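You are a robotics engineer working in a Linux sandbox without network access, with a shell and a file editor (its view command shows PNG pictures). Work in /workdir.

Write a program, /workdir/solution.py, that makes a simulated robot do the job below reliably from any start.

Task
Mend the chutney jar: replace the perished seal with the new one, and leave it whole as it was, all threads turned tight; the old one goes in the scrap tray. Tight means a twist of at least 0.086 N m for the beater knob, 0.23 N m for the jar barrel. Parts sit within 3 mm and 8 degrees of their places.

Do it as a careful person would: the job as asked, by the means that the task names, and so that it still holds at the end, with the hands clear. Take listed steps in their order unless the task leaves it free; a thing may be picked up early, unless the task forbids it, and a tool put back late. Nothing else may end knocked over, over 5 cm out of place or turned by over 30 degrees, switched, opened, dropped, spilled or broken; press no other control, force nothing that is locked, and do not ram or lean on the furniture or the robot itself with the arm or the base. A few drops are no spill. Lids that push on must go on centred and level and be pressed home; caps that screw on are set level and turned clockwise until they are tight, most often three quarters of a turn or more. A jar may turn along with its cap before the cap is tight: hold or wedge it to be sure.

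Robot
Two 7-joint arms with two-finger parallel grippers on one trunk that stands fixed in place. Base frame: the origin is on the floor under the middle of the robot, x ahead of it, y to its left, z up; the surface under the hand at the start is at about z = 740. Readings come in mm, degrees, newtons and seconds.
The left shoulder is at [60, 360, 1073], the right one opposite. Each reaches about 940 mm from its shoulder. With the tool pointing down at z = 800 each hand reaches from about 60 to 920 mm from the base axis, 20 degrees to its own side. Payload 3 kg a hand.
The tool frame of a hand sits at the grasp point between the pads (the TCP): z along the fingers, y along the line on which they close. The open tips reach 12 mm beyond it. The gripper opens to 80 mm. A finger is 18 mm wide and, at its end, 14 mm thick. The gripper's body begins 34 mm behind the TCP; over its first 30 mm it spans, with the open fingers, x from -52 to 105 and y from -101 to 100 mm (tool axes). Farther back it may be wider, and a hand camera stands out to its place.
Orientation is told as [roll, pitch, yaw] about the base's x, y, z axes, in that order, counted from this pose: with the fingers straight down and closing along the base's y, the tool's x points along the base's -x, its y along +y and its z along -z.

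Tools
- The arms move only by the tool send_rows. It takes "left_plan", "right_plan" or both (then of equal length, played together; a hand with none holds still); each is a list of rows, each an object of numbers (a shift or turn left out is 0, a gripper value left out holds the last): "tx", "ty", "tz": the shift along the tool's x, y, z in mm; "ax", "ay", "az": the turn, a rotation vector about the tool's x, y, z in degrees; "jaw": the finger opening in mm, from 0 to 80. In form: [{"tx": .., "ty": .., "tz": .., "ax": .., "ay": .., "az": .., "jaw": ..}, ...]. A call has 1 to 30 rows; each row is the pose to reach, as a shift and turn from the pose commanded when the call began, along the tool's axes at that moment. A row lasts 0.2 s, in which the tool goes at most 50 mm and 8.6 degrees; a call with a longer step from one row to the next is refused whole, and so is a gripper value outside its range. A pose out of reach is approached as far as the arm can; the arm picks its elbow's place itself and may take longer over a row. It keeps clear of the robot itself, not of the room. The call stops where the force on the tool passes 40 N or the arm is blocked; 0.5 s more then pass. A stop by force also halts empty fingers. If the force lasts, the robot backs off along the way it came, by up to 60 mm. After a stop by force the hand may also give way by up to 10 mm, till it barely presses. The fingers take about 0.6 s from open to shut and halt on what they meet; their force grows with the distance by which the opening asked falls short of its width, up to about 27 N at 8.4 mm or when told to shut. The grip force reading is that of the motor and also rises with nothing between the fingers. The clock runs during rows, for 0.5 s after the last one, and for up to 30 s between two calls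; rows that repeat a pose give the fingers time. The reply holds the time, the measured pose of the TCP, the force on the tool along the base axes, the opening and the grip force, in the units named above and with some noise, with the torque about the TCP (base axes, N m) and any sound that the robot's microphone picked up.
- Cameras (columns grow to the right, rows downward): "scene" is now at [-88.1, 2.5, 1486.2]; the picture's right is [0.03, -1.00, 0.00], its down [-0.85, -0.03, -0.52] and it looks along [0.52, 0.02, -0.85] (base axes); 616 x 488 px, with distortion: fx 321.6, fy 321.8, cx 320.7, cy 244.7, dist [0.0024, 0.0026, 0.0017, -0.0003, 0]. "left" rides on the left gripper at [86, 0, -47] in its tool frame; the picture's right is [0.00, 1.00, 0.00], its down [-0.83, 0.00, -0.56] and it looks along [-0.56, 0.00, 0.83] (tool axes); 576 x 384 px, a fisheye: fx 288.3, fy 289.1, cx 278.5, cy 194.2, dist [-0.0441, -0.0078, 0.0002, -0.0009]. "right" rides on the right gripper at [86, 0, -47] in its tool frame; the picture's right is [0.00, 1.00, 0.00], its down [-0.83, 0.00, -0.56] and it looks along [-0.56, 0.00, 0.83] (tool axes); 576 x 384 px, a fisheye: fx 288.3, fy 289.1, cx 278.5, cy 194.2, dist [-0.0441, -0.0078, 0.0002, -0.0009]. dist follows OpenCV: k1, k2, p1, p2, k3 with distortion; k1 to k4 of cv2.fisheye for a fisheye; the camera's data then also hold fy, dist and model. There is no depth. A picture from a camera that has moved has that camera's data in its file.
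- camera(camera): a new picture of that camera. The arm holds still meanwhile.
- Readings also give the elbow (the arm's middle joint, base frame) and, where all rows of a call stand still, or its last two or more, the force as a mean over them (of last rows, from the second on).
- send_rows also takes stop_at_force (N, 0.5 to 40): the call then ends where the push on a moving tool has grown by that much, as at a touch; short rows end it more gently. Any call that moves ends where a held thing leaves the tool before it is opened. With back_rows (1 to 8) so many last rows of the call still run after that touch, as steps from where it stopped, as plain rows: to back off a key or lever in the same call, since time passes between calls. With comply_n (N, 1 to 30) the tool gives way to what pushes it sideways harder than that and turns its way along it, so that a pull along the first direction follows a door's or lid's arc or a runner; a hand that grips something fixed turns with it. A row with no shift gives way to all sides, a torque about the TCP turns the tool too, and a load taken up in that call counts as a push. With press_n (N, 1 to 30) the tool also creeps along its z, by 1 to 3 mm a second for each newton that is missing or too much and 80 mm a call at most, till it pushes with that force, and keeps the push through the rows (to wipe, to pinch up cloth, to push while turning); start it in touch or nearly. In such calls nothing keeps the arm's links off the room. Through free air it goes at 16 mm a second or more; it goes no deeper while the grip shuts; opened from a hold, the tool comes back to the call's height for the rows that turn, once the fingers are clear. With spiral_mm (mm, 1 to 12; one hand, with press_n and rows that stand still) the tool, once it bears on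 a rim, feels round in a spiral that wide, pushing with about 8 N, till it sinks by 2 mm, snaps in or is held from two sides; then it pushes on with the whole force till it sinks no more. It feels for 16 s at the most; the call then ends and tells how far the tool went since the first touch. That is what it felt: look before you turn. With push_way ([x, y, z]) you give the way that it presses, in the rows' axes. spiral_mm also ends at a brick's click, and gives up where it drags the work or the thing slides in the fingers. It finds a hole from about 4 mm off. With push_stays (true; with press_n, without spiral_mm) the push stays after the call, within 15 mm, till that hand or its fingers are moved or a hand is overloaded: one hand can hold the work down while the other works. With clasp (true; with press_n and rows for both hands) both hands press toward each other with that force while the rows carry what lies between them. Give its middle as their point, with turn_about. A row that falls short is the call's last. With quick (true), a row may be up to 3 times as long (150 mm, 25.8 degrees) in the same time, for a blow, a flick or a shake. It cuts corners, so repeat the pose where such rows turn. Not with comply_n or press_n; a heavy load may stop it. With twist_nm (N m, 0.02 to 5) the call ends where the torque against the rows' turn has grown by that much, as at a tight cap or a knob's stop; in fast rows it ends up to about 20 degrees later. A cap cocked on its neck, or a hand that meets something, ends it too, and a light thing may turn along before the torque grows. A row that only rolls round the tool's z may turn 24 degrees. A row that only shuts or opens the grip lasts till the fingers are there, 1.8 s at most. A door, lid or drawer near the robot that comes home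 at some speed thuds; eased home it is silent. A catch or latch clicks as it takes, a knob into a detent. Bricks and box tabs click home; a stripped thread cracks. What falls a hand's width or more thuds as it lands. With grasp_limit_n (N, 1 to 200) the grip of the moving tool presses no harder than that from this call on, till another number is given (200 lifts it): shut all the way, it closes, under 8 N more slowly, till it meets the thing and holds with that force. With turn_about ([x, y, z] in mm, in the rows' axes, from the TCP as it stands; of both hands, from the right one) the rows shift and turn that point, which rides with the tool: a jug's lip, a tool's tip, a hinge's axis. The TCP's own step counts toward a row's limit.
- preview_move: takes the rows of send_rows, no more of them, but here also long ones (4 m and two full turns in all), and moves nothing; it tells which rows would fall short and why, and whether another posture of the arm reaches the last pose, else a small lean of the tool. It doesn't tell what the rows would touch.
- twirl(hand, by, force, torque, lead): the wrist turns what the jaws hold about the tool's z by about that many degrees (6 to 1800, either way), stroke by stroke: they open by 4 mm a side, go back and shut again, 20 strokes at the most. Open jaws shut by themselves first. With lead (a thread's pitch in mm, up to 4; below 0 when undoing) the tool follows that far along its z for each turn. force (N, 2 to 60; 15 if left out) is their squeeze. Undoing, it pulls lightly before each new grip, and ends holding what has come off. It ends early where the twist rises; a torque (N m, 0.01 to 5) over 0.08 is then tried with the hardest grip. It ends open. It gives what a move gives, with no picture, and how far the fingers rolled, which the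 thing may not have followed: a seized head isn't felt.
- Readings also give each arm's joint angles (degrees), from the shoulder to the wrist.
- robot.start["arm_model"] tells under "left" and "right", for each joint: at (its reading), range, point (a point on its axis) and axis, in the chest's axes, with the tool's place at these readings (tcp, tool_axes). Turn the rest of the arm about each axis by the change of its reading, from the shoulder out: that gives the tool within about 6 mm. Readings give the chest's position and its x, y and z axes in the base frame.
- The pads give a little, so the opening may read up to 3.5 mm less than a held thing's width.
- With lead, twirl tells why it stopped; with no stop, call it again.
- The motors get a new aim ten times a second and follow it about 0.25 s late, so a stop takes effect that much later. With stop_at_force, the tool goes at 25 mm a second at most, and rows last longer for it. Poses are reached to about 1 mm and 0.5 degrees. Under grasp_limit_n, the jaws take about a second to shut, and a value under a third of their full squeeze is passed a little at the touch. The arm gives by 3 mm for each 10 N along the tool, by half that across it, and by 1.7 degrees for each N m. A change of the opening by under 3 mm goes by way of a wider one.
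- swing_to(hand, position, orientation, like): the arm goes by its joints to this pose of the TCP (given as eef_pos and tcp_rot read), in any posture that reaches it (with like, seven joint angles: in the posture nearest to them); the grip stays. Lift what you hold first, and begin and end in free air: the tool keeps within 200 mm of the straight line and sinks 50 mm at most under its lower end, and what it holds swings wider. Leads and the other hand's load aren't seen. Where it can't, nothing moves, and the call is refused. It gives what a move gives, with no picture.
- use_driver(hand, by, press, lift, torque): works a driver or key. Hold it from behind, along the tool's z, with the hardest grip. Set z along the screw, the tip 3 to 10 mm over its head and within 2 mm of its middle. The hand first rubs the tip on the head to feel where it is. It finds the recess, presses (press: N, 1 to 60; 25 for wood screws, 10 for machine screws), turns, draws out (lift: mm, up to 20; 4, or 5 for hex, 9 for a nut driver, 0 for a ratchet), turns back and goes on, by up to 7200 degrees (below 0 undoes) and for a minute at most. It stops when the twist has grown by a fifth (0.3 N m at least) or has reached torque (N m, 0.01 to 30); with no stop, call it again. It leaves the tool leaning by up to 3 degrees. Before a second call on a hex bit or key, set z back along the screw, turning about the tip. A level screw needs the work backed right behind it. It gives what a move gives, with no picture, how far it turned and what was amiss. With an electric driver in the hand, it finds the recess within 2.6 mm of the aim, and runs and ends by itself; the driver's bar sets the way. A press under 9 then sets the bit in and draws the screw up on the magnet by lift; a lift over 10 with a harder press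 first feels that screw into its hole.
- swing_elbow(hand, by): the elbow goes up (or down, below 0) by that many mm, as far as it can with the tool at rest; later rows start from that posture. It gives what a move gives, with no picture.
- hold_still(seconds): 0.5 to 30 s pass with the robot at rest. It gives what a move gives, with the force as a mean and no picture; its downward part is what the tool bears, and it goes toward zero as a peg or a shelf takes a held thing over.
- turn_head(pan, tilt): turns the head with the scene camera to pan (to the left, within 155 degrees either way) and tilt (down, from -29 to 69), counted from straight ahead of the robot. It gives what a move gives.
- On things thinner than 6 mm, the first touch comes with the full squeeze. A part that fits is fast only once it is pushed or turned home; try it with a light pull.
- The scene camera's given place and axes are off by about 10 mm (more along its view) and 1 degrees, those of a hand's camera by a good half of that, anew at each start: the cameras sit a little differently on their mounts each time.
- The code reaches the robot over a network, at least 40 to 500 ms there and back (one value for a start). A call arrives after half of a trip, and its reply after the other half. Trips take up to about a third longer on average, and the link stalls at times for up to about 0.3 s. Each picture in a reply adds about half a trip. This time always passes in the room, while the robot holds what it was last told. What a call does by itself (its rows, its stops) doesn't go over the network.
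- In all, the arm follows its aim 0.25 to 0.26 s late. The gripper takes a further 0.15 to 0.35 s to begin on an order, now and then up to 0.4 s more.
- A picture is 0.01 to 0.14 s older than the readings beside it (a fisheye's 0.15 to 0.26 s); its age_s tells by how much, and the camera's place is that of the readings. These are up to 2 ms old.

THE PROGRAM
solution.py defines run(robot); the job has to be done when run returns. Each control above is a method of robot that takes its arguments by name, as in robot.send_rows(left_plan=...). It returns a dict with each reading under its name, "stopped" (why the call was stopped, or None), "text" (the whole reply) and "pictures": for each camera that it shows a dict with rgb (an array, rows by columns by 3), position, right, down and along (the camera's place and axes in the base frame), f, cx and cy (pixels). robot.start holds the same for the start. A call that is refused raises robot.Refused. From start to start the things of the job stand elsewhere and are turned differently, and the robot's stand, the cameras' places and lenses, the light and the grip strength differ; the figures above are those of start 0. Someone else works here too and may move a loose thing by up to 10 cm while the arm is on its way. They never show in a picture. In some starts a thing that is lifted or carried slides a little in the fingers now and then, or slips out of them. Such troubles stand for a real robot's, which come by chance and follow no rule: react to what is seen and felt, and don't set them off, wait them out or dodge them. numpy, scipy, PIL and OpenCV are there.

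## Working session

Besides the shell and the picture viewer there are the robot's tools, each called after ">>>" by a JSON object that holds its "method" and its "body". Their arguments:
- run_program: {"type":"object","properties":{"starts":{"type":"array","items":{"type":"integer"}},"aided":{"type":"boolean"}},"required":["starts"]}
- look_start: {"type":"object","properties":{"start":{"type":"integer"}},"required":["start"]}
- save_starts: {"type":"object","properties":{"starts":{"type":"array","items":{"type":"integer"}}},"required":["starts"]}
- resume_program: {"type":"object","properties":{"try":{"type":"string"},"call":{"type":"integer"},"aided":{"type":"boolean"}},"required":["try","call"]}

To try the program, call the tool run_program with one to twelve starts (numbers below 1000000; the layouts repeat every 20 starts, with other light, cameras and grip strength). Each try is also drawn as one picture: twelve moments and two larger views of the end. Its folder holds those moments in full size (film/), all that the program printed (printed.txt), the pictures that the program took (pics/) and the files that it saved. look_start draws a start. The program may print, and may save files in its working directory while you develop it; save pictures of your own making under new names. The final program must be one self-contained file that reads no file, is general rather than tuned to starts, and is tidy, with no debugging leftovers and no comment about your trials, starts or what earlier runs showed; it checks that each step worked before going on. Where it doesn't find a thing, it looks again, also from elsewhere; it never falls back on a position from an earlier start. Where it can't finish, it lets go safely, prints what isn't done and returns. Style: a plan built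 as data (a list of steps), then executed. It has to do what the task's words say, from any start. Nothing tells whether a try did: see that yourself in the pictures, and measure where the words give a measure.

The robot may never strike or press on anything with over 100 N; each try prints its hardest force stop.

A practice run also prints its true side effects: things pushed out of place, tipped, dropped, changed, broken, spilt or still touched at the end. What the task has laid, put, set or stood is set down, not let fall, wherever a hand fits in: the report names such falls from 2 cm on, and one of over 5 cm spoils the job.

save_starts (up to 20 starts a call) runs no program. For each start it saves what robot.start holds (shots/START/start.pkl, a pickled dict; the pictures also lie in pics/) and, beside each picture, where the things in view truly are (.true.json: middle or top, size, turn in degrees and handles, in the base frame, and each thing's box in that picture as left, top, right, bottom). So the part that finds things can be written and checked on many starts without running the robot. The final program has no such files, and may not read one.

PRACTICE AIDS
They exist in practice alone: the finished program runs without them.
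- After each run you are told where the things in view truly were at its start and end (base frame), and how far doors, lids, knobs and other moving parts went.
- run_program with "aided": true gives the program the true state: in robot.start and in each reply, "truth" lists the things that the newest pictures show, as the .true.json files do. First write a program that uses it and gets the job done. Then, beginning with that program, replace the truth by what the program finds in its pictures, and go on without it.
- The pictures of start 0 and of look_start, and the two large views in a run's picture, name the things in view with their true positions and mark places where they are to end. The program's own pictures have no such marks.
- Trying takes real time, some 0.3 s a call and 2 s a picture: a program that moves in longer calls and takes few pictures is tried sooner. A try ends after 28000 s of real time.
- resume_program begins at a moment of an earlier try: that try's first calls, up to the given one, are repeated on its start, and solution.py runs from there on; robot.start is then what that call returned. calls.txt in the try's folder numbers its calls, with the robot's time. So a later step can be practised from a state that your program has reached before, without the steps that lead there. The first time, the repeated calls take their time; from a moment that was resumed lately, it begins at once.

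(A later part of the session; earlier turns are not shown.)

>>> {"method": "run_program", "body": {"starts": [1,5,8,9,12,13,16,19], "aided": true}}

```text
start 1: the program ran to its end; ended at 1044 s after 560 calls; force stops 0; side effects: none; picture: runs/038_start1/film.png
truly, at the start (base frame, mm): jar holder middle [600.0, 134.0, 754.0], turned -50.0 degrees; jar foot middle [596.0, 131.0, 790.0], turned -50.0 degrees; new seal middle [540.0, 417.0, 760.0], turned -92.0 degrees; jar barrel middle [600.0, 134.0, 822.0], turned -50.0 degrees; chutney jar lid middle [600.0, 134.0, 879.0], turned -50.0 degrees; scrap top [579.0, -172.0, 744.0], turned -126.0 degrees; spares board middle [540.0, 417.0, 751.0], turned -92.0 degrees; scrap tray middle [579.0, -172.0, 751.0], turned -126.0 degrees
truly, at the end (base frame, mm): 
DROP kno|[.49]|the fingers missed the knob|[.49.49.0]|DROP bea|[.0]|DROP thr|[.180]|DROP nyl|[.180]|The jar is mended. ; real min 16

start 5: the program ran to its end; ended at 319 s after 174 calls; force stops 0; side effects: cj nut on the floor; picture: runs/038_start5/film.png
truly, at the start (base frame, mm): jar holder middle [641.0, -42.0, 754.0], turned -89.0 degrees; jar foot middle [636.0, -42.0, 790.0], turned -89.0 degrees; new seal middle [638.0, 229.0, 760.0], turned -114.0 degrees; jar barrel middle [641.0, -42.0, 822.0], turned -89.0 degrees; chutney jar lid middle [641.0, -42.0, 879.0], turned -89.0 degrees; scrap top [648.0, -307.0, 744.0], turned -87.0 degrees; chutney jar leaflet middle [840.0, 234.0, 873.0], turned -85.0 degrees; spares board middle [638.0, 229.0, 751.0], turned -114.0 degrees; scrap tray middle [648.0, -307.0, 751.0], turned -87.0 degrees
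truly, at the end (base frame, mm): jar holder middle [641.0, -42.0, 754.0], turned -89.0 degrees; jar foot middle [636.0, -43.0, 790.0], turned -89.0 degrees; new seal middle [638.0, 229.0, 760.0], turned -114.0 degrees; nylon washer middle [641.0, -43.0, 800.0], turned -89.0 degrees; thrust washer middle [641.0, -43.0, 806.0], turned -89.0 degrees; wire beater middle [641.0, -43.0, 815.0], turned -89.0 degrees; jar barrel middle [503.0, -384.0, 784.0], turned 97.0 degrees; chutney jar lid middle [524.0, 92.0, 759.0], turned 158.0 degrees; perished seal middle [641.0, -43.0, 792.0], turned -89.0 degrees; scrap top [648.0, -307.0, 744.0], turned -87.0 degrees; spares board middle [638.0, 229.0, 751.0], turned -114.0 degrees; scrap tray middle [648.0, -307.0, 751.0], turned -87.0 degrees; chutney jar leaflet middle [840.0, 234.0, 873.0], turned -85.0 degrees
floor|ABORT floor ; real min 5

start 8: the program ran to its end; ended at 1430 s after 669 calls; force stops 0; side effects: cj worn was dropped, not set down; picture: runs/038_start8/film.png
truly, at the start (base frame, mm): jar holder middle [550.0, 73.0, 754.0], turned -109.0 degrees; jar foot middle [545.0, 74.0, 790.0], turned -109.0 degrees; new seal middle [570.0, 257.0, 760.0], turned -104.0 degrees; jar barrel middle [550.0, 73.0, 822.0], turned -109.0 degrees; chutney jar lid middle [550.0, 73.0, 879.0], turned -109.0 degrees; scrap top [608.0, -317.0, 744.0], turned -72.0 degrees; spares board middle [570.0, 257.0, 751.0], turned -104.0 degrees; scrap tray middle [608.0, -317.0, 751.0], turned -72.0 degrees; chutney jar leaflet middle [779.0, 261.0, 873.0], turned -81.0 degrees
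truly, at the end (base frame, mm): jar holder middle [550.0, 73.0, 754.0], turned -109.0 degrees; jar foot middle [546.0, 75.0, 790.0], turned -108.0 degrees; new seal middle [570.0, 257.0, 760.0], turned -104.0 degrees; nylon washer middle [551.0, -104.0, 743.0], turned -66.0 degrees; thrust washer middle [484.0, -232.0, 743.0], turned -110.0 degrees; wire beater middle [408.0, 67.0, 746.0], turned -135.0 degrees; beater knob middle [532.0, -168.0, 749.0], turned -81.0 degrees; jar barrel middle [730.0, -191.0, 784.0], turned 61.0 degrees; chutney jar lid middle [464.0, -92.0, 759.0], turned 133.0 degrees; perished seal middle [609.0, -319.0, 748.0], turned -138.0 degrees; scrap top [614.0, -320.0, 744.0], turned -72.0 degrees; scrap tray middle [614.0, -320.0, 751.0], turned -72.0 degrees
DROP kno|[.90.90.0]|DROP bea|[....0]|the nylon washer slipped out of the right hand|[.0]|DROP per|[.180]|the fingers missed the perished seal|[.180.180]|The jar is mended. ; real min 20

start 9: the program ran to its end; ended at 328 s after 183 calls; force stops 0; side effects: cj nut on the floor; picture: runs/038_start9/film.png
truly, at the start (base frame, mm): jar holder middle [607.0, 30.0, 754.0], turned -135.0 degrees; jar foot middle [604.0, 33.0, 790.0], turned -135.0 degrees; new seal middle [627.0, 307.0, 760.0], turned -83.0 degrees; jar barrel middle [607.0, 30.0, 822.0], turned -135.0 degrees; chutney jar lid middle [607.0, 30.0, 879.0], turned -135.0 degrees; scrap top [639.0, -260.0, 744.0], turned -65.0 degrees; spares board middle [627.0, 307.0, 751.0], turned -83.0 degrees; scrap tray middle [639.0, -260.0, 751.0], turned -65.0 degrees; chutney jar leaflet middle [868.0, 276.0, 873.0], turned -74.0 degrees
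truly, at the end (base frame, mm): jar holder middle [607.0, 30.0, 754.0], turned -135.0 degrees; jar foot middle [605.0, 32.0, 790.0], turned -134.0 degrees; new seal middle [627.0, 307.0, 760.0], turned -83.0 degrees; nylon washer middle [608.0, 29.0, 800.0], turned -134.0 degrees; thrust washer middle [608.0, 29.0, 806.0], turned -134.0 degrees; wire beater middle [608.0, 29.0, 815.0], turned -134.0 degrees; jar barrel middle [497.0, -340.0, 784.0], turned 44.0 degrees; chutney jar lid middle [512.0, 152.0, 759.0], turned 108.0 degrees; perished seal middle [608.0, 29.0, 792.0], turned -134.0 degrees; scrap top [639.0, -260.0, 744.0], turned -65.0 degrees; scrap tray middle [639.0, -260.0, 751.0], turned -65.0 degrees
floor|ABORT floor ; real min 5

start 12: the program ran to its end; ended at 1346 s after 599 calls; force stops 0; side effects: cj worn was dropped, not set down; picture: runs/038_start12/film.png
truly, at the start (base frame, mm): jar holder middle [621.0, 117.0, 754.0], turned -79.0 degrees; jar foot middle [616.0, 116.0, 790.0], turned -79.0 degrees; new seal middle [669.0, 302.0, 760.0], turned -76.0 degrees; jar barrel middle [621.0, 117.0, 822.0], turned -79.0 degrees; chutney jar lid middle [621.0, 117.0, 879.0], turned -79.0 degrees; scrap top [629.0, -68.0, 744.0], turned -163.0 degrees; spares board middle [669.0, 302.0, 751.0], turned -76.0 degrees; scrap tray middle [629.0, -68.0, 751.0], turned -163.0 degrees
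truly, at the end (base frame, mm): jar holder middle [621.0, 117.0, 754.0], turned -79.0 degrees; jar foot middle [615.0, 117.0, 790.0], turned -79.0 degrees; new seal middle [669.0, 302.0, 760.0], turned -76.0 degrees; nylon washer middle [496.0, 172.0, 743.0], turned -81.0 degrees; thrust washer middle [492.0, 80.0, 743.0], turned -81.0 degrees; wire beater middle [740.0, 44.0, 746.0], turned 135.0 degrees; beater knob middle [717.0, 212.0, 749.0], turned 70.0 degrees; jar barrel middle [536.0, 452.0, 784.0], turned -97.0 degrees; chutney jar lid middle [544.0, 252.0, 759.0], turned -1.0 degrees; perished seal middle [671.0, 101.0, 764.0], turned -103.0 degrees; scrap top [631.0, -73.0, 744.0], turned -160.0 degrees
DROP kno|[.0]|DROP bea|[.0]|the fingers missed the beater|[.0.0]|DROP per|[.90]|the fingers do not get around the perished seal|[.90]|the fingers do not get around the perished seal|[.90]|the fingers do not get around the perished seal|[.90]|the fingers do not get around the perished seal|[.90]|the fingers do not get around the perished seal|[.90]|the fingers do not get around the perished seal|Not done: scrap the perished seal ; real min 21

start 13: the program ran to its end; ended at 1210 s after 542 calls; force stops 0; side effects: none; picture: runs/038_start13/film.png
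truly, at the start (base frame, mm): jar holder middle [412.0, 97.0, 754.0], turned -132.0 degrees; jar foot middle [408.0, 100.0, 790.0], turned -132.0 degrees; new seal middle [523.0, 405.0, 760.0], turned -103.0 degrees; jar barrel middle [412.0, 97.0, 822.0], turned -132.0 degrees; chutney jar lid middle [412.0, 97.0, 879.0], turned -132.0 degrees; scrap top [566.0, -132.0, 744.0], turned -92.0 degrees; spares board middle [523.0, 405.0, 751.0], turned -103.0 degrees; chutney jar leaflet middle [794.0, 309.0, 873.0], turned -95.0 degrees; scrap tray middle [566.0, -132.0, 751.0], turned -92.0 degrees
truly, at the end (base frame, mm): jar holder middle [412.0, 97.0, 754.0], turned -132.0 degrees; jar foot middle [407.0, 100.0, 790.0], turned -132.0 degrees; new seal middle [523.0, 405.0, 760.0], turned -103.0 degrees; nylon washer middle [410.0, 97.0, 800.0], turned -132.0 degrees; thrust washer middle [410.0, 97.0, 806.0], turned -132.0 degrees; wire beater middle [410.0, 97.0, 815.0], turned -132.0 degrees; beater knob middle [585.0, 48.0, 749.0], turned -104.0 degrees; jar barrel middle [731.0, -204.0, 784.0], turned 27.0 degrees; chutney jar lid middle [412.0, -92.0, 759.0], turned 116.0 degrees; perished seal middle [410.0, 97.0, 792.0], turned -132.0 degrees; scrap top [566.0, -132.0, 744.0], turned -92.0 degrees; spares board middle [523.0, 405.0, 751.0], turned -103.0 degrees; scrap tray middle [566.0, -132.0, 751.0], turned -92.0 degrees
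DROP kno|[.180.180]|the fingers do not get around the knob|[.180.180]|the fingers do not get around the knob|[.180.180]|the fingers do not get around the knob|[.180.180]|the fingers do not get around the knob|[.180.180]|the fingers do not get around the knob|[.180.180]|the fingers do not get around the knob|Not done: unscrew the knob, lift off the beater, lift off the thrust washer, lift off the  ; real min 21

start 16: the program ran to its end; ended at 743 s after 431 calls; force stops 0; side effects: none; picture: runs/038_start16/film.png
truly, at the start (base frame, mm): jar holder middle [597.0, -3.0, 754.0], turned -108.0 degrees; jar foot middle [593.0, -2.0, 790.0], turned -108.0 degrees; new seal middle [544.0, 301.0, 760.0], turned -67.0 degrees; jar barrel middle [597.0, -3.0, 822.0], turned -108.0 degrees; chutney jar lid middle [597.0, -3.0, 879.0], turned -108.0 degrees; scrap top [570.0, -265.0, 744.0], turned -95.0 degrees; scrap tray middle [570.0, -265.0, 751.0], turned -95.0 degrees; spares board middle [544.0, 301.0, 751.0], turned -67.0 degrees; chutney jar leaflet middle [859.0, 238.0, 873.0], turned -72.0 degrees
truly, at the end (base frame, mm): jar holder middle [598.0, -3.0, 754.0], turned -106.0 degrees; jar foot middle [594.0, -1.0, 790.0], turned -106.0 degrees; new seal middle [544.0, 301.0, 760.0], turned -67.0 degrees; nylon washer middle [599.0, -2.0, 800.0], turned -106.0 degrees; thrust washer middle [598.0, -2.0, 806.0], turned -106.0 degrees; wire beater middle [574.0, 96.0, 746.0], turned 35.0 degrees; beater knob middle [464.0, -13.0, 749.0], turned 18.0 degrees; jar barrel middle [748.0, -307.0, 784.0], turned 72.0 degrees; chutney jar lid middle [464.0, 180.0, 759.0], turned 175.0 degrees; scrap top [570.0, -265.0, 744.0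], turned -95.0 degrees; scrap tray middle [570.0, -265.0, 751.0], turned -95.0 degrees
DROP bea|[.0]|the fingers missed the beater|[.0]|the fingers do not get around the beater|[.0]|the fingers do not get around the beater|[.0]|the fingers do not get around the beater|[.0]|the fingers do not get around the beater|[.0]|the fingers do not get around the beater|Not done: lift off the beater, lift off the thrust washer, lift off the nylon washer, scra ; real min 13

start 19: the program ran to its end; ended at 1718 s after 857 calls; force stops 0; side effects: none; picture: runs/038_start19/film.png
truly, at the start (base frame, mm): jar holder middle [547.0, -3.0, 754.0], turned -34.0 degrees; jar foot middle [544.0, -7.0, 790.0], turned -34.0 degrees; new seal middle [547.0, 221.0, 760.0], turned -87.0 degrees; jar barrel middle [547.0, -3.0, 822.0], turned -34.0 degrees; chutney jar lid middle [547.0, -3.0, 879.0], turned -34.0 degrees; scrap top [613.0, -286.0, 744.0], turned -114.0 degrees; spares board middle [547.0, 221.0, 751.0], turned -87.0 degrees; scrap tray middle [613.0, -286.0, 751.0], turned -114.0 degrees; chutney jar leaflet middle [841.0, 210.0, 873.0], turned -94.0 degrees
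truly, at the end (base frame, mm): jar holder middle [547.0, -3.0, 754.0], turned -34.0 degrees; jar foot middle [544.0, -8.0, 790.0], turned -34.0 degrees; new seal middle [547.0, 221.0, 760.0], turned -87.0 degrees; nylon washer middle [624.0, -243.0, 747.0], turned -44.0 degrees; thrust washer middle [432.0, 212.0, 743.0], turned -33.0 degrees; wire beater middle [416.0, -64.0, 746.0], turned 45.0 degrees; beater knob middle [714.0, -178.0, 749.0], turned -16.0 degrees; jar barrel middle [492.0, -393.0, 784.0], turned 145.0 degrees; chutney jar lid middle [460.0, -164.0, 759.0], turned -148.0 degrees; perished seal middle [547.0, -4.0, 792.0], turned -32.0 degrees; scrap top [627.0, -276.0, 744.0], turned -109.0 degrees; spares board middle [547.0, 221.0, 751.0], turned -87.0 degrees; scrap tray middle [627.0, -276.0, 751.0], turned -109.0 degrees; chutney jar leaflet middle [841.0, 210.0, 873.0], turned -94.0 degrees
DROP kno|[.86...86.86.180.180.90.0]|DROP bea|[.....0]|DROP nyl|[.0]|the fingers missed the nylon washer|[.0]|the fingers do not get around the nylon washer|[.0]|the fingers do not get around the nylon washer|[]|ABORT time ; real min 25
```

```bash
cd /workdir; echo == 13; ./lt 038 13 110 | grep -v " 130 score" | head -9;  n=$(grep -n "do not get around" runs/038_start13/log.txt | head -1 | cut -d: -f1); ./lg 038 13 $((n-7)),$n 120; echo == 16; ./lt 038 16 110 | grep -v " 130 score" | head -7; n=$(grep -n "do not get around" runs/038_start16/log.txt | head -1 | cut -d: -f1); ./lg 038 16 $((n-12)),$n 120; echo == 12; ./lt 038 12 110 | grep -v " 130 score" | sed -n '/DROP per/,$p' | head -14
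```

```text
== 13
 TOPPLED knob from [ 623. -124.] jar [410. 96.] -> [709.0, -64.0, 749.0] 180
>>> DROP kno
  knob 12 score 0.69 [709. -64. 747.] tilt 178 to 179 true [709. -64. 749.] 180
  knob 12 score 0.75 [585. 47. 747.] tilt 176 to -54 true [585. 47. 749.] 180
235 l {stop_: 4} [589.6,44.1,856.9] r [-0.3,49.9,-30.9] w 35.5 0.2 REACH
>>> the fingers do not get around the knob
239 l [587.9,44.8,813.4] r [-0.3,49.9,-31.0] w 79.9 0.0 REACH
  knob 12 score 0.72 [585. 47. 747.] tilt 176 to 48 true [585. 47. 749.] 180
  knob 12 score 0.71 [584. 47. 747.] tilt 178 to -52 true [584. 48. 749.] 180
232  l  [584.9,47.9,813.8] r [0.0,-0.2,-129.9] F [0.8,-0.8,-0.3] w 80.0 0.1
233 camera left near_knob
   INSPECT knob 12 score 0.75 [585.  47. 747.] tilt 176 to -54 true [585.  47. 749.] 180
   SPOT knob [584.  48. 740.]
234  l  [589.6,44.2,856.9] r [-0.4,50.0,-31.0] F [-0.9,0.5,-0.3] w 35.5 0.1
235  l {stop_: 4} [589.6,44.1,856.9] r [-0.3,49.9,-30.9] F [0.7,-0.1,0.5] w 35.5 0.2 REACH
236  l  [587.9,44.9,813.2] r [-0.4,49.9,-31.0] F [-0.3,-0.5,-0.4] w 35.5 0.1
>>>   the fingers do not get around the knob
== 16
 TOPPLED beater from [591. 54.] jar [599. -2.] -> [574.0, 96.0, 746.0] 0
>>> DROP bea
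  beater 12 score 0.54 [574. 96. 744.] tilt 1 to -175 true [574. 96. 746.] 0
249 r {stop_: 5} [573.9,96.1,765.9] r [-0.4,0.0,-9.9] w 53.9 0.0 STOP row 20 
>>> the fingers missed the beater
  beater 12 score 0.54 [574. 96. 744.] tilt 179 to 114 true [574. 96. 746.] 0
>>> the fingers do not get around the beater
276 camera right far_beater
277  r  [574.5,96.9,889.5] r [0.1,0.4,130.2] F [0.6,0.1,-1.2] w 80.0 0.0
278 camera right far_beater
   INSPECT beater 130 score 0.58 [574.  97. 745.] tilt 13 to -123 true [574.  96. 746.] 0
279  r  [577.5,95.7,805.4] r [-0.1,-0.2,-49.7] F [0.6,0.2,0.5] w 80.0 0.0
280 camera right near_beater
281  r  [575.4,95.9,805.2] r [-0.4,-0.1,40.3] F [-0.3,-1.3,-0.1] w 80.0 0.1
282 camera right near_beater
283  r  [575.0,97.2,806.7] r [-0.2,0.4,129.9] F [0.3,-0.5,-0.3] w 80.0 0.1
284 camera right near_beater
   INSPECT beater 12 score 0.54 [574.  96. 744.] tilt 179 to 114 true [574.  96. 746.] 0
   SPOT beater [452.  72. 740.]
>>>   the fingers do not get around the beater
== 12
>>> DROP per
  perished seal 12 score 0.39 [671. 101. 764.] tilt 93 to 167 true [671. 101. 764.] 90
>>> the fingers do not get around the perished seal
  perished seal 12 score 0.40 [671. 101. 764.] tilt 92 to 166 true [671. 101. 764.] 90
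>>> the fingers do not get around the perished seal
  perished seal 12 score 0.39 [671. 101. 764.] tilt 92 to 167 true [671. 101. 764.] 90
>>> the fingers do not get around the perished seal
  perished seal 12 score 0.39 [671. 101. 764.] tilt 94 to 166 true [671. 101. 764.] 90
>>> the fingers do not get around the perished seal
  perished seal 12 score 0.40 [671. 101. 764.] tilt 87 to -14 true [671. 101. 764.] 90
>>> the fingers do not get around the perished seal
  perished seal 12 score 0.41 [671. 101. 764.] tilt 93 to 167 true [671. 101. 764.] 90
>>> the fingers do not get around the perished seal
```

```bash
cd /workdir && echo == 19; ./lt 038 19 110 | grep -v " 130 score 0.[01]" | head -58 | awk '!/130 score 0.[3-9]/'
```

```text
== 19
 TOPPLED knob from [579. -66.] jar [547. -3.] -> [695.0, -174.0, 751.0] 86
>>> DROP kno
  knob 130 score 0.20 [534. 13. 758.] tilt 2 to -14 true [ 695. -174. 751.] 86
  knob 12 score 0.04 [569. 14. 766.] tilt 42 to -136 true [ 695. -174. 751.] 86
  knob 12 score 0.50 [ 697. -176. 751.] tilt 86 to -60 true [ 695. -174. 751.] 86
  knob 12 score 0.55 [425. 77. 751.] tilt 85 to 13 true [423. 76. 751.] 86
270 l {stop_: 5} [628.1,487.4,772.1] r [0.0,-0.1,-77.1] w 0.1 30.4 STOP row 19 the held thing left the tool
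  knob 12 score 0.56 [572. 471. 747.] tilt 179 to -169 true [572. 471. 749.] 180
  knob 12 score 0.58 [629. 488. 747.] tilt 176 to -43 true [628. 488. 749.] 180
  knob 12 score 0.50 [633. 486. 751.] tilt 89 to 13 true [631. 486. 751.] 90
  knob 12 score 0.60 [631. 490. 750.] tilt 2 to -14 true [630. 490. 749.] 0
 TOPPLED beater from [ 586. -121.] jar [548. -4.] -> [462.0, -217.0, 746.0] 0
>>> DROP bea
  beater 130 score -0.02 [741. 6. 748.] tilt 46 to -71 true [ 462. -217. 746.] 0
  beater 12 score 0.63 [ 462. -217. 744.] tilt 176 to 99 true [ 462. -217. 746.] 0
 TOPPLED nylon washer from [ 634. -340.] jar [548. -4.] -> [611.0, -254.0, 747.0] 0
>>> DROP nyl
  nylon washer 12 score 0.75 [ 611. -254. 747.] tilt 1 to -57 true [ 611. -254. 747.] 0
585 r {stop_: 5} [611.6,-253.9,774.1] r [0.1,-0.1,30.3] w 41.6 0.1 STOP row 8 
>>> the fingers missed the nylon washer
  nylon washer 12 score 0.76 [ 610. -253. 747.] tilt 1 to -97 true [ 610. -252. 747.] 0
619 r {stop_: 4} [610.4,-251.4,774.2] r [0.2,0.0,-11.4] w 33.9 0.1 STOP row 7 
622 r {stop_: 4} [614.8,-253.1,774.2] r [0.2,0.0,-11.4] w 33.9 0.0 STOP row 7 
625 r {stop_: 4} [606.8,-252.2,774.1] r [0.2,0.0,-11.4] w 33.6 0.0 STOP row 8 
628 r {stop_: 4} [613.7,-250.2,774.4] r [0.1,0.0,18.5] w 33.7 0.2 STOP row 7 
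631 r {stop_: 4} [606.8,-254.1,774.1] r [0.1,0.0,18.5] w 33.7 0.0 STOP row 7 
634 r {stop_: 4} [613.9,-254.7,774.5] r [-0.1,0.0,-26.7] w 33.7 0.1 STOP row 7 
637 r {stop_: 4} [607.2,-250.1,774.1] r [0.0,-0.1,-26.7] w 33.7 0.1 STOP row 7 
640 r {stop_: 4} [613.7,-249.5,774.4] r [0.0,-0.1,33.4] w 33.7 0.2 STOP row 7 
643 r {stop_: 4} [606.7,-254.4,774.4] r [0.0,-0.1,33.4] w 33.7 0.4 STOP row 7 
646 r {stop_: 4} [612.6,-255.5,774.3] r [0.0,-0.1,-41.6] w 33.6 0.1 STOP row 7 
649 r {stop_: 4} [607.8,-249.8,774.2] r [0.0,-0.1,-41.6] w 33.7 0.4 STOP row 8 
652 r {stop_: 4} [613.4,-250.1,774.4] r [-0.2,-0.2,48.2] w 33.6 0.1 STOP row 7 
655 r {stop_: 4} [607.6,-256.0,774.3] r [-0.2,-0.1,48.2] w 33.7 0.1 STOP row 7 
658 r {stop_: 4} [613.9,-255.7,774.0] r [0.4,0.1,-56.4] w 33.6 0.1 STOP row 7 
661 r {stop_: 4} [608.5,-248.3,774.4] r [0.2,0.1,-56.4] w 33.6 0.0 STOP row 7 
664 r {stop_: 4} [612.5,-248.1,774.3] r [-0.1,-0.2,63.3] w 33.6 0.3 STOP row 7 
667 r {stop_: 4} [608.5,-256.1,774.3] r [-0.1,-0.2,63.2] w 33.6 0.2 STOP row 7 
670 r {stop_: 4} [610.8,-248.3,774.2] r [-0.1,-0.1,78.5] w 33.6 0.3 STOP row 7 
673 r {stop_: 4} [610.1,-256.2,774.2] r [-0.1,-0.1,78.4] w 33.6 0.2 STOP row 7 
676 r {stop_: 4} [609.7,-248.3,774.2] r [-0.1,0.0,108.4] w 33.6 0.2 STOP row 8 
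679 r {stop_: 4} [611.5,-256.2,774.4] r [-0.1,0.0,108.4] w 33.6 0.1 STOP row 7 
682 r {stop_: 4} [608.1,-249.0,774.4] r [-0.1,0.0,123.3] w 33.6 0.1 STOP row 7 
685 r {stop_: 4} [612.7,-255.2,774.0] r [-0.3,0.0,123.3] w 33.6 0.1 STOP row 7 
688 r {stop_: 4} [607.6,-249.3,774.1] r [-0.2,0.1,138.2] w 33.6 0.2 STOP row 8 
691 r {stop_: 4} [613.9,-254.9,774.0] r [-0.3,0.1,138.2] w 33.6 0.1 STOP row 8 
694 r {stop_: 4} [606.7,-250.1,774.0] r [-0.2,0.2,153.6] w 33.6 0.1 STOP row 8 
697 r {stop_: 4} [614.2,-253.7,773.9] r [-0.3,0.2,153.5] w 33.6 0.0 STOP row 7 
700 r {stop_: 4} [614.4,-252.2,774.1] r [0.2,-0.1,3.5] w 33.6 0.0 STOP row 7 
```

```bash
cd /workdir; ls; ls dev; wc -l dev/sol.py; cat dev/opts.py; cat solution.py; sed -n 1,330p dev/sol.py
```

```text
__pycache__
dev
ik.py
lg
lg.sh
lib0.py
lib1.py
lt
mont.py
pics
runs
shots
solution.py
start0
tmp
__pycache__
arm.py
data.py
drop.py
fall.py
faults.py
launch.py
launcher_stub.py
log.py
mech.py
opts.py
run_mech.py
slips.py
sol.py
sol_v1.py
sol_v2.py
sol_v3.py
sol_v4.py
sol_v5.py
sol_v6a.py
sol_v6b.py
topple.py
vis.py
vis2.py
1336 dev/sol.py
import drop
drop.install(robot,brief,only=('knob','beater','thrust washer','nylon washer','perished seal','new seal'),P=0.8,most=4,short=9)
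import sys
sys.path.insert(0,'/workdir/dev')
from launch import run
"""Mend the chutney jar: take it apart, change the seal and build it up again.

Lengths are in mm, angles in degrees, forces in N and twists in N m, all in the base frame.
The job itself is PLAN, at the end of this file.
"""
import re
from collections import namedtuple
from functools import lru_cache
from itertools import product

import cv2
import numpy as np
from scipy import ndimage
from scipy.optimize import least_squares, minimize
from scipy.spatial.transform import Rotation

# ---------------------------------------------------------------- the things

TABLE = 740.0
TRAY_FLOOR, TRAY_RIM = 744.0, 762.0
SPARE_SEAT = 756.0      # underside of the new seal on its peg
HOLDER_PLATE, HOLDER_RIM = 754.0, 768.0
FOOT_RING, FOOT_TOP = 778.4, 787.0
SPINDLE_STEP = 816.0    # where its thread ends and the thicker shaft begins
REACH = 775.0           # from the shoulder, with the fingers pointing down
FINGER_TIP = 12.0       # beyond the grasp point
STROKE = 250.0          # of the wrist
UP = np.array([0.0, 0.0, 1.0])
PITCHES = -30.0, 50.0   # between these the hand and its camera clear the table

# An arc that shows in pictures of a round thing.  Its ends are counted from the side that faces
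# the camera; the sign tells whether the colour channel rises (+1) or falls (-1) outward.
Edge = namedtuple("Edge", "radius height first last channel sign")
CHANNELS = {"blue": (-0.5, -0.5, 1), "warm": (1, 0, -1), "red": (1, -1, 0), "light": (0.33, 0.33, 0.33)}


def washer(radius, height, far, near):
    return Edge(radius, height, 90, 270, *far), Edge(radius, 0, -80, 80, *near), Edge(3.27, height, 0, 350, "light", 1)


LID_RING = Edge(29.1, 12.4, -135, 135, "blue", 1)
LID_SHAPE = LID_RING, Edge(35.2, 10.1, -135, 135, "blue", -1)
BARREL_SHAPE = Edge(34.0, 88, 0, 355, "light", -1), Edge(32.3, 88, 0, 355, "light", 1)
NEAR_RIM_SHAPE = Edge(34.0, 88, -95, 95, "light", -1), Edge(32.3, 88, -95, 95, "light", 1)
KNOB_SHAPE = (Edge(10.1, 16.2, 90, 270, "light", 1), Edge(8.3, 0.5, -45, 45, "light", 1),
              Edge(11, 7.2, 55, 90, "light", 1), Edge(11, 7.2, -90, -55, "light", 1))
BEATER_SHAPE = Edge(8.7, 8, 0, 355, "light", -1), Edge(3.27, 8, 0, 350, "light", 1)
BRASS_SHAPE = washer(11.2, 6, ("warm", -1), ("warm", -1))
NYLON_SHAPE = Edge(13.3, 6, 0, 355, "light", -1), Edge(3.27, 6, 0, 350, "light", 1)
NEW_SHAPE = washer(9.5, 9, ("red", -1), ("red", -1))
OLD_SHAPE = washer(9.5, 9, ("warm", -1), ("light", 1))
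SCRAPPED_SHAPE = washer(9.5, 9, ("red", 1), ("red", 1))
FOOT_SHAPE = (Edge(30.0, 1.6, -75, 75, "blue", 1),
              Edge(29.7, 8, 85, 125, "blue", 1), Edge(29.7, 8, -125, -85, "blue", 1),
              Edge(35.5, -1, 60, 115, "blue", -1), Edge(35.5, -1, -115, -60, "blue", -1))


def bored(radius, height):
    return (radius, -height / 2, height / 2), (3.27, -height / 2, height / 2)


# To find them lying any way up, the parts as cylinders: radius, from and to, counted from the middle of the first.
SOLIDS = {"lid": ((35.2, -2.3, 2.3), (31, -8.8, -2.3), (29.1, 0, 3.6), (10.4, 17, 30.2)), "barrel": ((34, -44, 44), (34, -44, -28)),
          "knob": ((10.8, -6.1, 6.3), (7.2, -11.4, -6.1), (3, -11.4, -6.1)), "beater": bored(8.7, 8),
          "thrust washer": bored(11.4, 6), "nylon washer": bored(13.3, 6),
          "perished seal": bored(9.5, 9), "new seal": bored(9.5, 9)}

# lead: mm a turn; strokes: to come off; snug: the twist that ends the running down;
# tight: the twist aimed for, in steps of creep degrees; enough: the least that is accepted;
# weight: with more than that on the hand, the jar's foot hangs on the part.
Thread = namedtuple("Thread", "lead strokes snug tight creep enough weight")

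# Heights of the underside: seat in the whole jar, rest when only set on, rim when it has missed its way in.
# grip: height of the grasp point over the underside; width: the opening that a good hold reads;
# tint: the logarithms of red over green and of green over blue, relative to the table.
Part = namedtuple("Part", "name seat rest rim height radius grip width shape tint thread", defaults=[None, None])
GREY = 0.1, 0.0
LID = Part("lid", 859, 860.5, 866, 39, 35, 33, 20.8, LID_SHAPE)
BARREL = Part("barrel", 778, 784, 788, 88, 34, 72, 67.2, BARREL_SHAPE, None, Thread(4, 3, 0.17, 0.38, 2, 0.30, 2.2))
KNOB = Part("knob", 817, 822.8, 827, 18, 11, 19, 21.8, KNOB_SHAPE, GREY, Thread(1, 10, 0.09, 0.14, 4, 0.12, 1.0))
BEATER = Part("beater", 809, 809, 827, 12, 20, 14, 21.3, BEATER_SHAPE, GREY)
BRASS = Part("thrust washer", 803, 803, 827, 6, 12, 13.5, 22.3, BRASS_SHAPE, (0.31, 0.93))
NYLON = Part("nylon washer", 797, 797, 827, 6, 14, 13.5, 26.5, NYLON_SHAPE, GREY)
OLD = Part("perished seal", 788, 788, 827, 9, 10, 14, 18.7, OLD_SHAPE, GREY)
NEW = Part("new seal", 788, 788, 827, 9, 10, 14, 18.7, NEW_SHAPE, (0.81, 0.62))


class Trouble(Exception):
    """A step did not work out."""


def require(condition, complaint):
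    if not condition:
        raise Trouble(complaint)


def apart(a, b):
    return np.linalg.norm(np.asarray(a)[..., :2] - np.asarray(b)[..., :2], axis=-1)


def heading(angle):
    return np.stack([np.cos(np.radians(angle)), np.sin(np.radians(angle))], -1)


def bearing(way):
    return np.degrees(np.arctan2(way[..., 1], way[..., 0]))


def nearest(angle, wanted, period):
    """The angle, give or take some periods, that is nearest to a wanted one."""
    return angle + period * round((wanted - angle) / period)


def unit(way):
    return way / (np.linalg.norm(way, axis=-1, keepdims=True) + 1e-9)


def leaning(tilt, toward):
    """A direction that is so far off the vertical."""
    return np.r_[np.sin(np.radians(tilt)) * heading(toward), np.cos(np.radians(tilt))]


def circle(radius, axis):
    return radius * heading(np.arange(0, 360, 15)) @ np.linalg.svd([axis])[2][1:]


def square(centre, span, step):
    ticks = np.arange(-span, span + step / 2, step)
    return np.stack(np.meshgrid(ticks, ticks, indexing="ij"), -1) + np.asarray(centre)[:2]


def nudges(*radii):
    """Small shifts to all sides, ring by ring."""
    return [radius * heading(angle + 30 * ring) for ring, radius in enumerate(radii) for angle in (0, 180, 60, 240, 120, 300)]


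def at_height(xy, z):
    xy = np.asarray(xy)[..., :2]
    return np.concatenate([xy, np.full(xy.shape[:-1] + (1,), float(z))], -1)


def depth(solid, axis):
    """How far a solid reaches below its middle."""
    return max(radius * np.hypot(*axis[:2]) - end * axis[2] for radius, *ends in solid for end in ends)


@lru_cache(None)
def wire_frame(solid, fineness):
    """Points on the rims and flanks of a solid that is seen from +x, and the steps from each to the next."""
    points, steps = [], []
    for radius, low, high in solid:
        count = max(6, int(fineness * radius / solid[0][0]))
        angles = (np.arange(count) + 0.5) * 360 / count
        points += [at_height(radius * heading(angles), end) for end in (low, high)]
        steps += [at_height(2 * np.pi * radius / count * heading(angles + 90), 0)] * 2
        count = max(1, int(fineness * (high - low) / solid[0][0] / 6))
        points += [(0, side, z) for side in (-radius, radius) for z in low + (np.arange(count) + 0.5) * (high - low) / count]
        steps += [(0, 0, (high - low) / count)] * 2 * count
    return np.vstack(points), np.vstack(steps)


# ---------------------------------------------------------------- seeing

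class View:
    """A picture, in colours relative to the table around a place; mount corrects the camera's pose."""

    def __init__(self, picture, around, mount=np.zeros(6)):
        self.picture, self.mount, self.gradients = picture, mount, {}
        self.axes = np.array([picture["right"], picture["down"], picture["along"]], float)
        self.rgb = picture["rgb"].astype(np.float32)
        table = self.colours(at_height(square(around, 150, 10), TABLE))
        self.rgb /= np.median(table[table.max(-1) > 8], 0)

    @property
    def eye(self):
        return self.picture["position"] + self.mount[:3] @ self.axes

    def pixel(self, place):
        return np.linalg.norm(self.eye - place) / self.picture["f"]

    def local(self, points, mount):
        turn = Rotation.from_rotvec(mount[3:], degrees=True).as_matrix()
        return ((points - self.picture["position"]) @ self.axes.T - mount[:3]) @ turn

    def project(self, points):
        x, y, z = np.moveaxis(self.local(points, self.mount), -1, 0)
        lens, k = self.picture, self.picture["dist"]
        if lens.get("model") == "fisheye":
            off = np.hypot(x, y) + 1e-9
            angle = np.arctan2(off, z)
            scale = angle * np.polyval([*k[3::-1], 1], angle ** 2) / off
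            u, v, seen = x * scale, y * scale, angle < 1.0
        else:
            x, y = x / np.maximum(z, 1), y / np.maximum(z, 1)
            off = x * x + y * y
            scale = np.polyval([k[4], k[1], k[0], 1], off)
            u = x * scale + 2 * k[2] * x * y + k[3] * (off + 2 * x * x)
            v = y * scale + 2 * k[3] * x * y + k[2] * (off + 2 * y * y)
            seen = off < 3
        pixels = np.stack([lens["f"] * u + lens["cx"], lens["fy"] * v + lens["cy"]], -1)
        return np.where(seen[..., None], pixels, -99)

    def colours(self, points):
        return cv2.remap(self.rgb, self.project(points).astype(np.float32), None, cv2.INTER_LINEAR)

    def tones(self, points, z=None):
        """The logarithms of red, green and blue at a grid of points, or at its places on a level."""
        return np.moveaxis(np.log((self.colours(points if z is None else at_height(points, z)) + 0.06) / 1.06), -1, 0)

    def slopes(self, channel, blur):
        if (channel, blur) not in self.gradients:
            plane = cv2.GaussianBlur(self.rgb @ np.float32(CHANNELS[channel]), (0, 0), blur)
            shade = cv2.GaussianBlur(self.rgb.mean(-1), (0, 0), 12).clip(0.3, 1.5)
            self.gradients[channel, blur] = [g * 2.5 * np.hypot(blur, 1) / shade for g in np.gradient(plane)]
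        return self.gradients[channel, blur]

    def votes(self, edge, centres, blur, spacing, soft):
        """How well the picture follows an edge, point by point, for each of the centres."""
        angles = np.linspace(edge.first, edge.last, max(3, int((edge.last - edge.first) / spacing)))
        angles = angles + bearing(self.eye - centres)[:, None]
        pixels = self.project(centres[:, None] + at_height(edge.radius * heading(angles), edge.height))
        along = np.gradient(pixels, axis=1)
        along /= np.linalg.norm(along, axis=-1, keepdims=True) + 1e-9
        down, right = (ndimage.map_coordinates(g, pixels.T[::-1], order=1).T for g in self.slopes(edge.channel, blur))
        return edge.sign * (down * along[..., 0] - right * along[..., 1]) / (np.hypot(down, right) + soft)

    def match(self, shape, centres, blur=0.8, spacing=6, soft=0.15):
        return np.hstack([self.votes(edge, centres, blur, spacing, soft) for edge in shape]).mean(1)

    def refine(self, shape, place, free=2):
        """The best fit nearby and its score; with free=3 the height is fitted too."""
        def shifted(shift):
            return (place + np.r_[shift, np.zeros(3 - free)])[None]

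        simplex = np.vstack([np.zeros(free), np.eye(free) * self.pixel(place)])
        fit = minimize(lambda shift: -self.match(shape, shifted(shift), spacing=3, soft=0.5)[0], simplex[0],
                       method="Nelder-Mead", options=dict(initial_simplex=simplex, xatol=0.02, fatol=1e-4))
        return shifted(fit.x)[0], self.match(shape, shifted(fit.x))[0]

    def off_tint(self, centre, axis, tint):
        """By how much the colour around a bore differs from a tint, if there is one."""
        r, g, b = np.median(self.tones(centre + circle(6.2, axis)[None]), (1, 2))
        return apart((r - g, g - b), tint) if tint else 0

    def search(self, shape, guess, span, likely=lambda place: True):
        """The best fit among the likely places at the height of the guess, and its score."""
        centres = at_height(square(guess, span, 2 * self.pixel(guess)), guess[2])
        score = self.match(shape, centres.reshape(-1, 3), blur=1.5, spacing=20).reshape(centres.shape[:2])
        peaks = score == ndimage.maximum_filter(score, 9)
        best = centres[peaks][np.argsort(-score[peaks])[:1 + span // 20]]
        hits = [self.refine(shape, place) for place in best if likely(place)]
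        return max(hits, key=lambda hit: hit[1], default=(guess, 0))

    def grain(self, points, blur):
        """How the edges run at some points: complex numbers with twice the angle of the slope, of size 1 at most."""
        if blur not in self.gradients:
            down, right = np.gradient(cv2.GaussianBlur(self.rgb, (0, 0), blur), axis=(0, 1))
            shade = cv2.GaussianBlur(self.rgb.mean(-1), (0, 0), 4).clip(0.3, 1.5)
            slope = (right + 1j * down) * 2.5 * np.hypot(blur, 1) / shade[..., None]
            size = np.sqrt((abs(slope) ** 2).mean(-1)) + 1e-6
            grain = (slope ** 2).mean(-1) / size / (size + 0.25)
            self.gradients[blur] = np.float32(np.stack([grain.real, grain.imag], -1))
        return cv2.remap(self.gradients[blur], np.float32(self.project(points)), None, cv2.INTER_LINEAR) @ (1, 1j)

    def trace(self, solid, centres, axis, fineness, blur):
        """For a solid at each of the centres, three lengths of its edges: in view, shown, and shown to run one way."""
        ray = self.eye - centres
        near = unit(ray - np.outer(ray @ axis, axis))
        frame = np.stack([near, np.cross(axis, near), np.broadcast_to(axis, near.shape)], 1)
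        points, steps = wire_frame(solid, fineness)
        sight = unit((frame @ ray[..., None]).swapaxes(1, 2) - points) + 1e-6
        length = np.linalg.norm(np.cross(steps, sight), axis=-1)
        closest = -(points * sight)[..., :2].sum(-1) / apart(sight, (0, 0)) ** 2
        for radius, low, high in solid:
            a, b = ((end - points[:, 2]) / sight[..., 2] for end in (low + 0.3, high - 0.3))
            enters, leaves = np.minimum(a, b).clip(0), np.maximum(a, b)
            length *= (leaves < 0) | (apart(points, -closest.clip(enters, leaves)[..., None] * sight) > 0.96 * radius)
        points = centres[:, None] + points @ frame
        way = np.exp(-2j * np.angle((self.project(points + 0.01 * steps @ frame) - self.project(points)) @ (1, 1j)))
        shown = -(self.grain(points, blur) * way).real * length
        return length.sum(1), shown.sum(1), abs((shown * way).sum(1))


def trusted(hit, shape, span):
    """The place of a fit, or None.  A weak fit counts only after a wide search; large shapes are harder to mistake."""
    place, score = hit
    return place if score > (0.6 if span < 20 else 0.36 if shape[0].radius > 20 else 0.55) else None


def agreement(views, solid, *tracing):
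    """How much of a solid's edges the pictures show, in girths.  Parallel lines alone, as along a rim, do not count."""
    due, shown, one_way = np.mean([view.trace(solid, *tracing) for view in views], 0)
    return (shown - 0.2 * due - 1.5 * (one_way - 0.7 * shown).clip(0)) / (2 * np.pi * solid[0][0])


def fit_pose(views, solid, centre, axis):
    """The best fit of a solid near a pose: its score, its middle and its axis."""
    def pose(x):
        return centre + x[:3], unit(axis + x[3:] @ across / solid[0][0])

    def misfit(x, blur):
        middle, up = pose(x)
        sunk = max(0, TABLE - 1.5 + depth(solid, up) - middle[2])
        return sunk / 10 - agreement(views, solid, middle[None], up, 32, blur)[0]

    across, x = np.linalg.svd([axis])[2][1:], np.zeros(5)
    for blur in (2, 0.8):
        fit = minimize(misfit, x, (blur,), method="Nelder-Mead",
                       options=dict(initial_simplex=x + blur * np.eye(6, 5), xatol=0.1, fatol=1e-3))
        x = fit.x
    return -fit.fun, *pose(x)


def upper_end(views, part, centre, axis):
    """Of the two senses of a fitted axis, the one that points to the part's top."""
    def tones(middle, radius):
        return np.mean([view.tones(middle + circle(radius, axis)[None]) for view in views], (0, 2, 3))

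    rising = axis * np.copysign(1, axis[2])
    if part is BARREL:                          # its foot is blue
        return axis * np.copysign(1, (tones(centre - 40 * axis, 33) - tones(centre + 40 * axis, 33)) @ CHANNELS["blue"])
    if part is KNOB and rising[2] > 0.8:        # its bore is dark
        return rising * np.copysign(1, (tones(centre + 10 * rising, 1.2) - tones(centre + 10 * rising, 5.2)).mean() + 0.3)
    if part is BEATER and centre[2] > TABLE + 6:    # upside down it stands on its arms
        return -rising
    return axis if part in (LID, KNOB) else rising


def sight_fallen(views, part, floors, taken):
    """The best fit of a part that lies any way up on one of the floors (middle, radius, height), away from taken places."""
```

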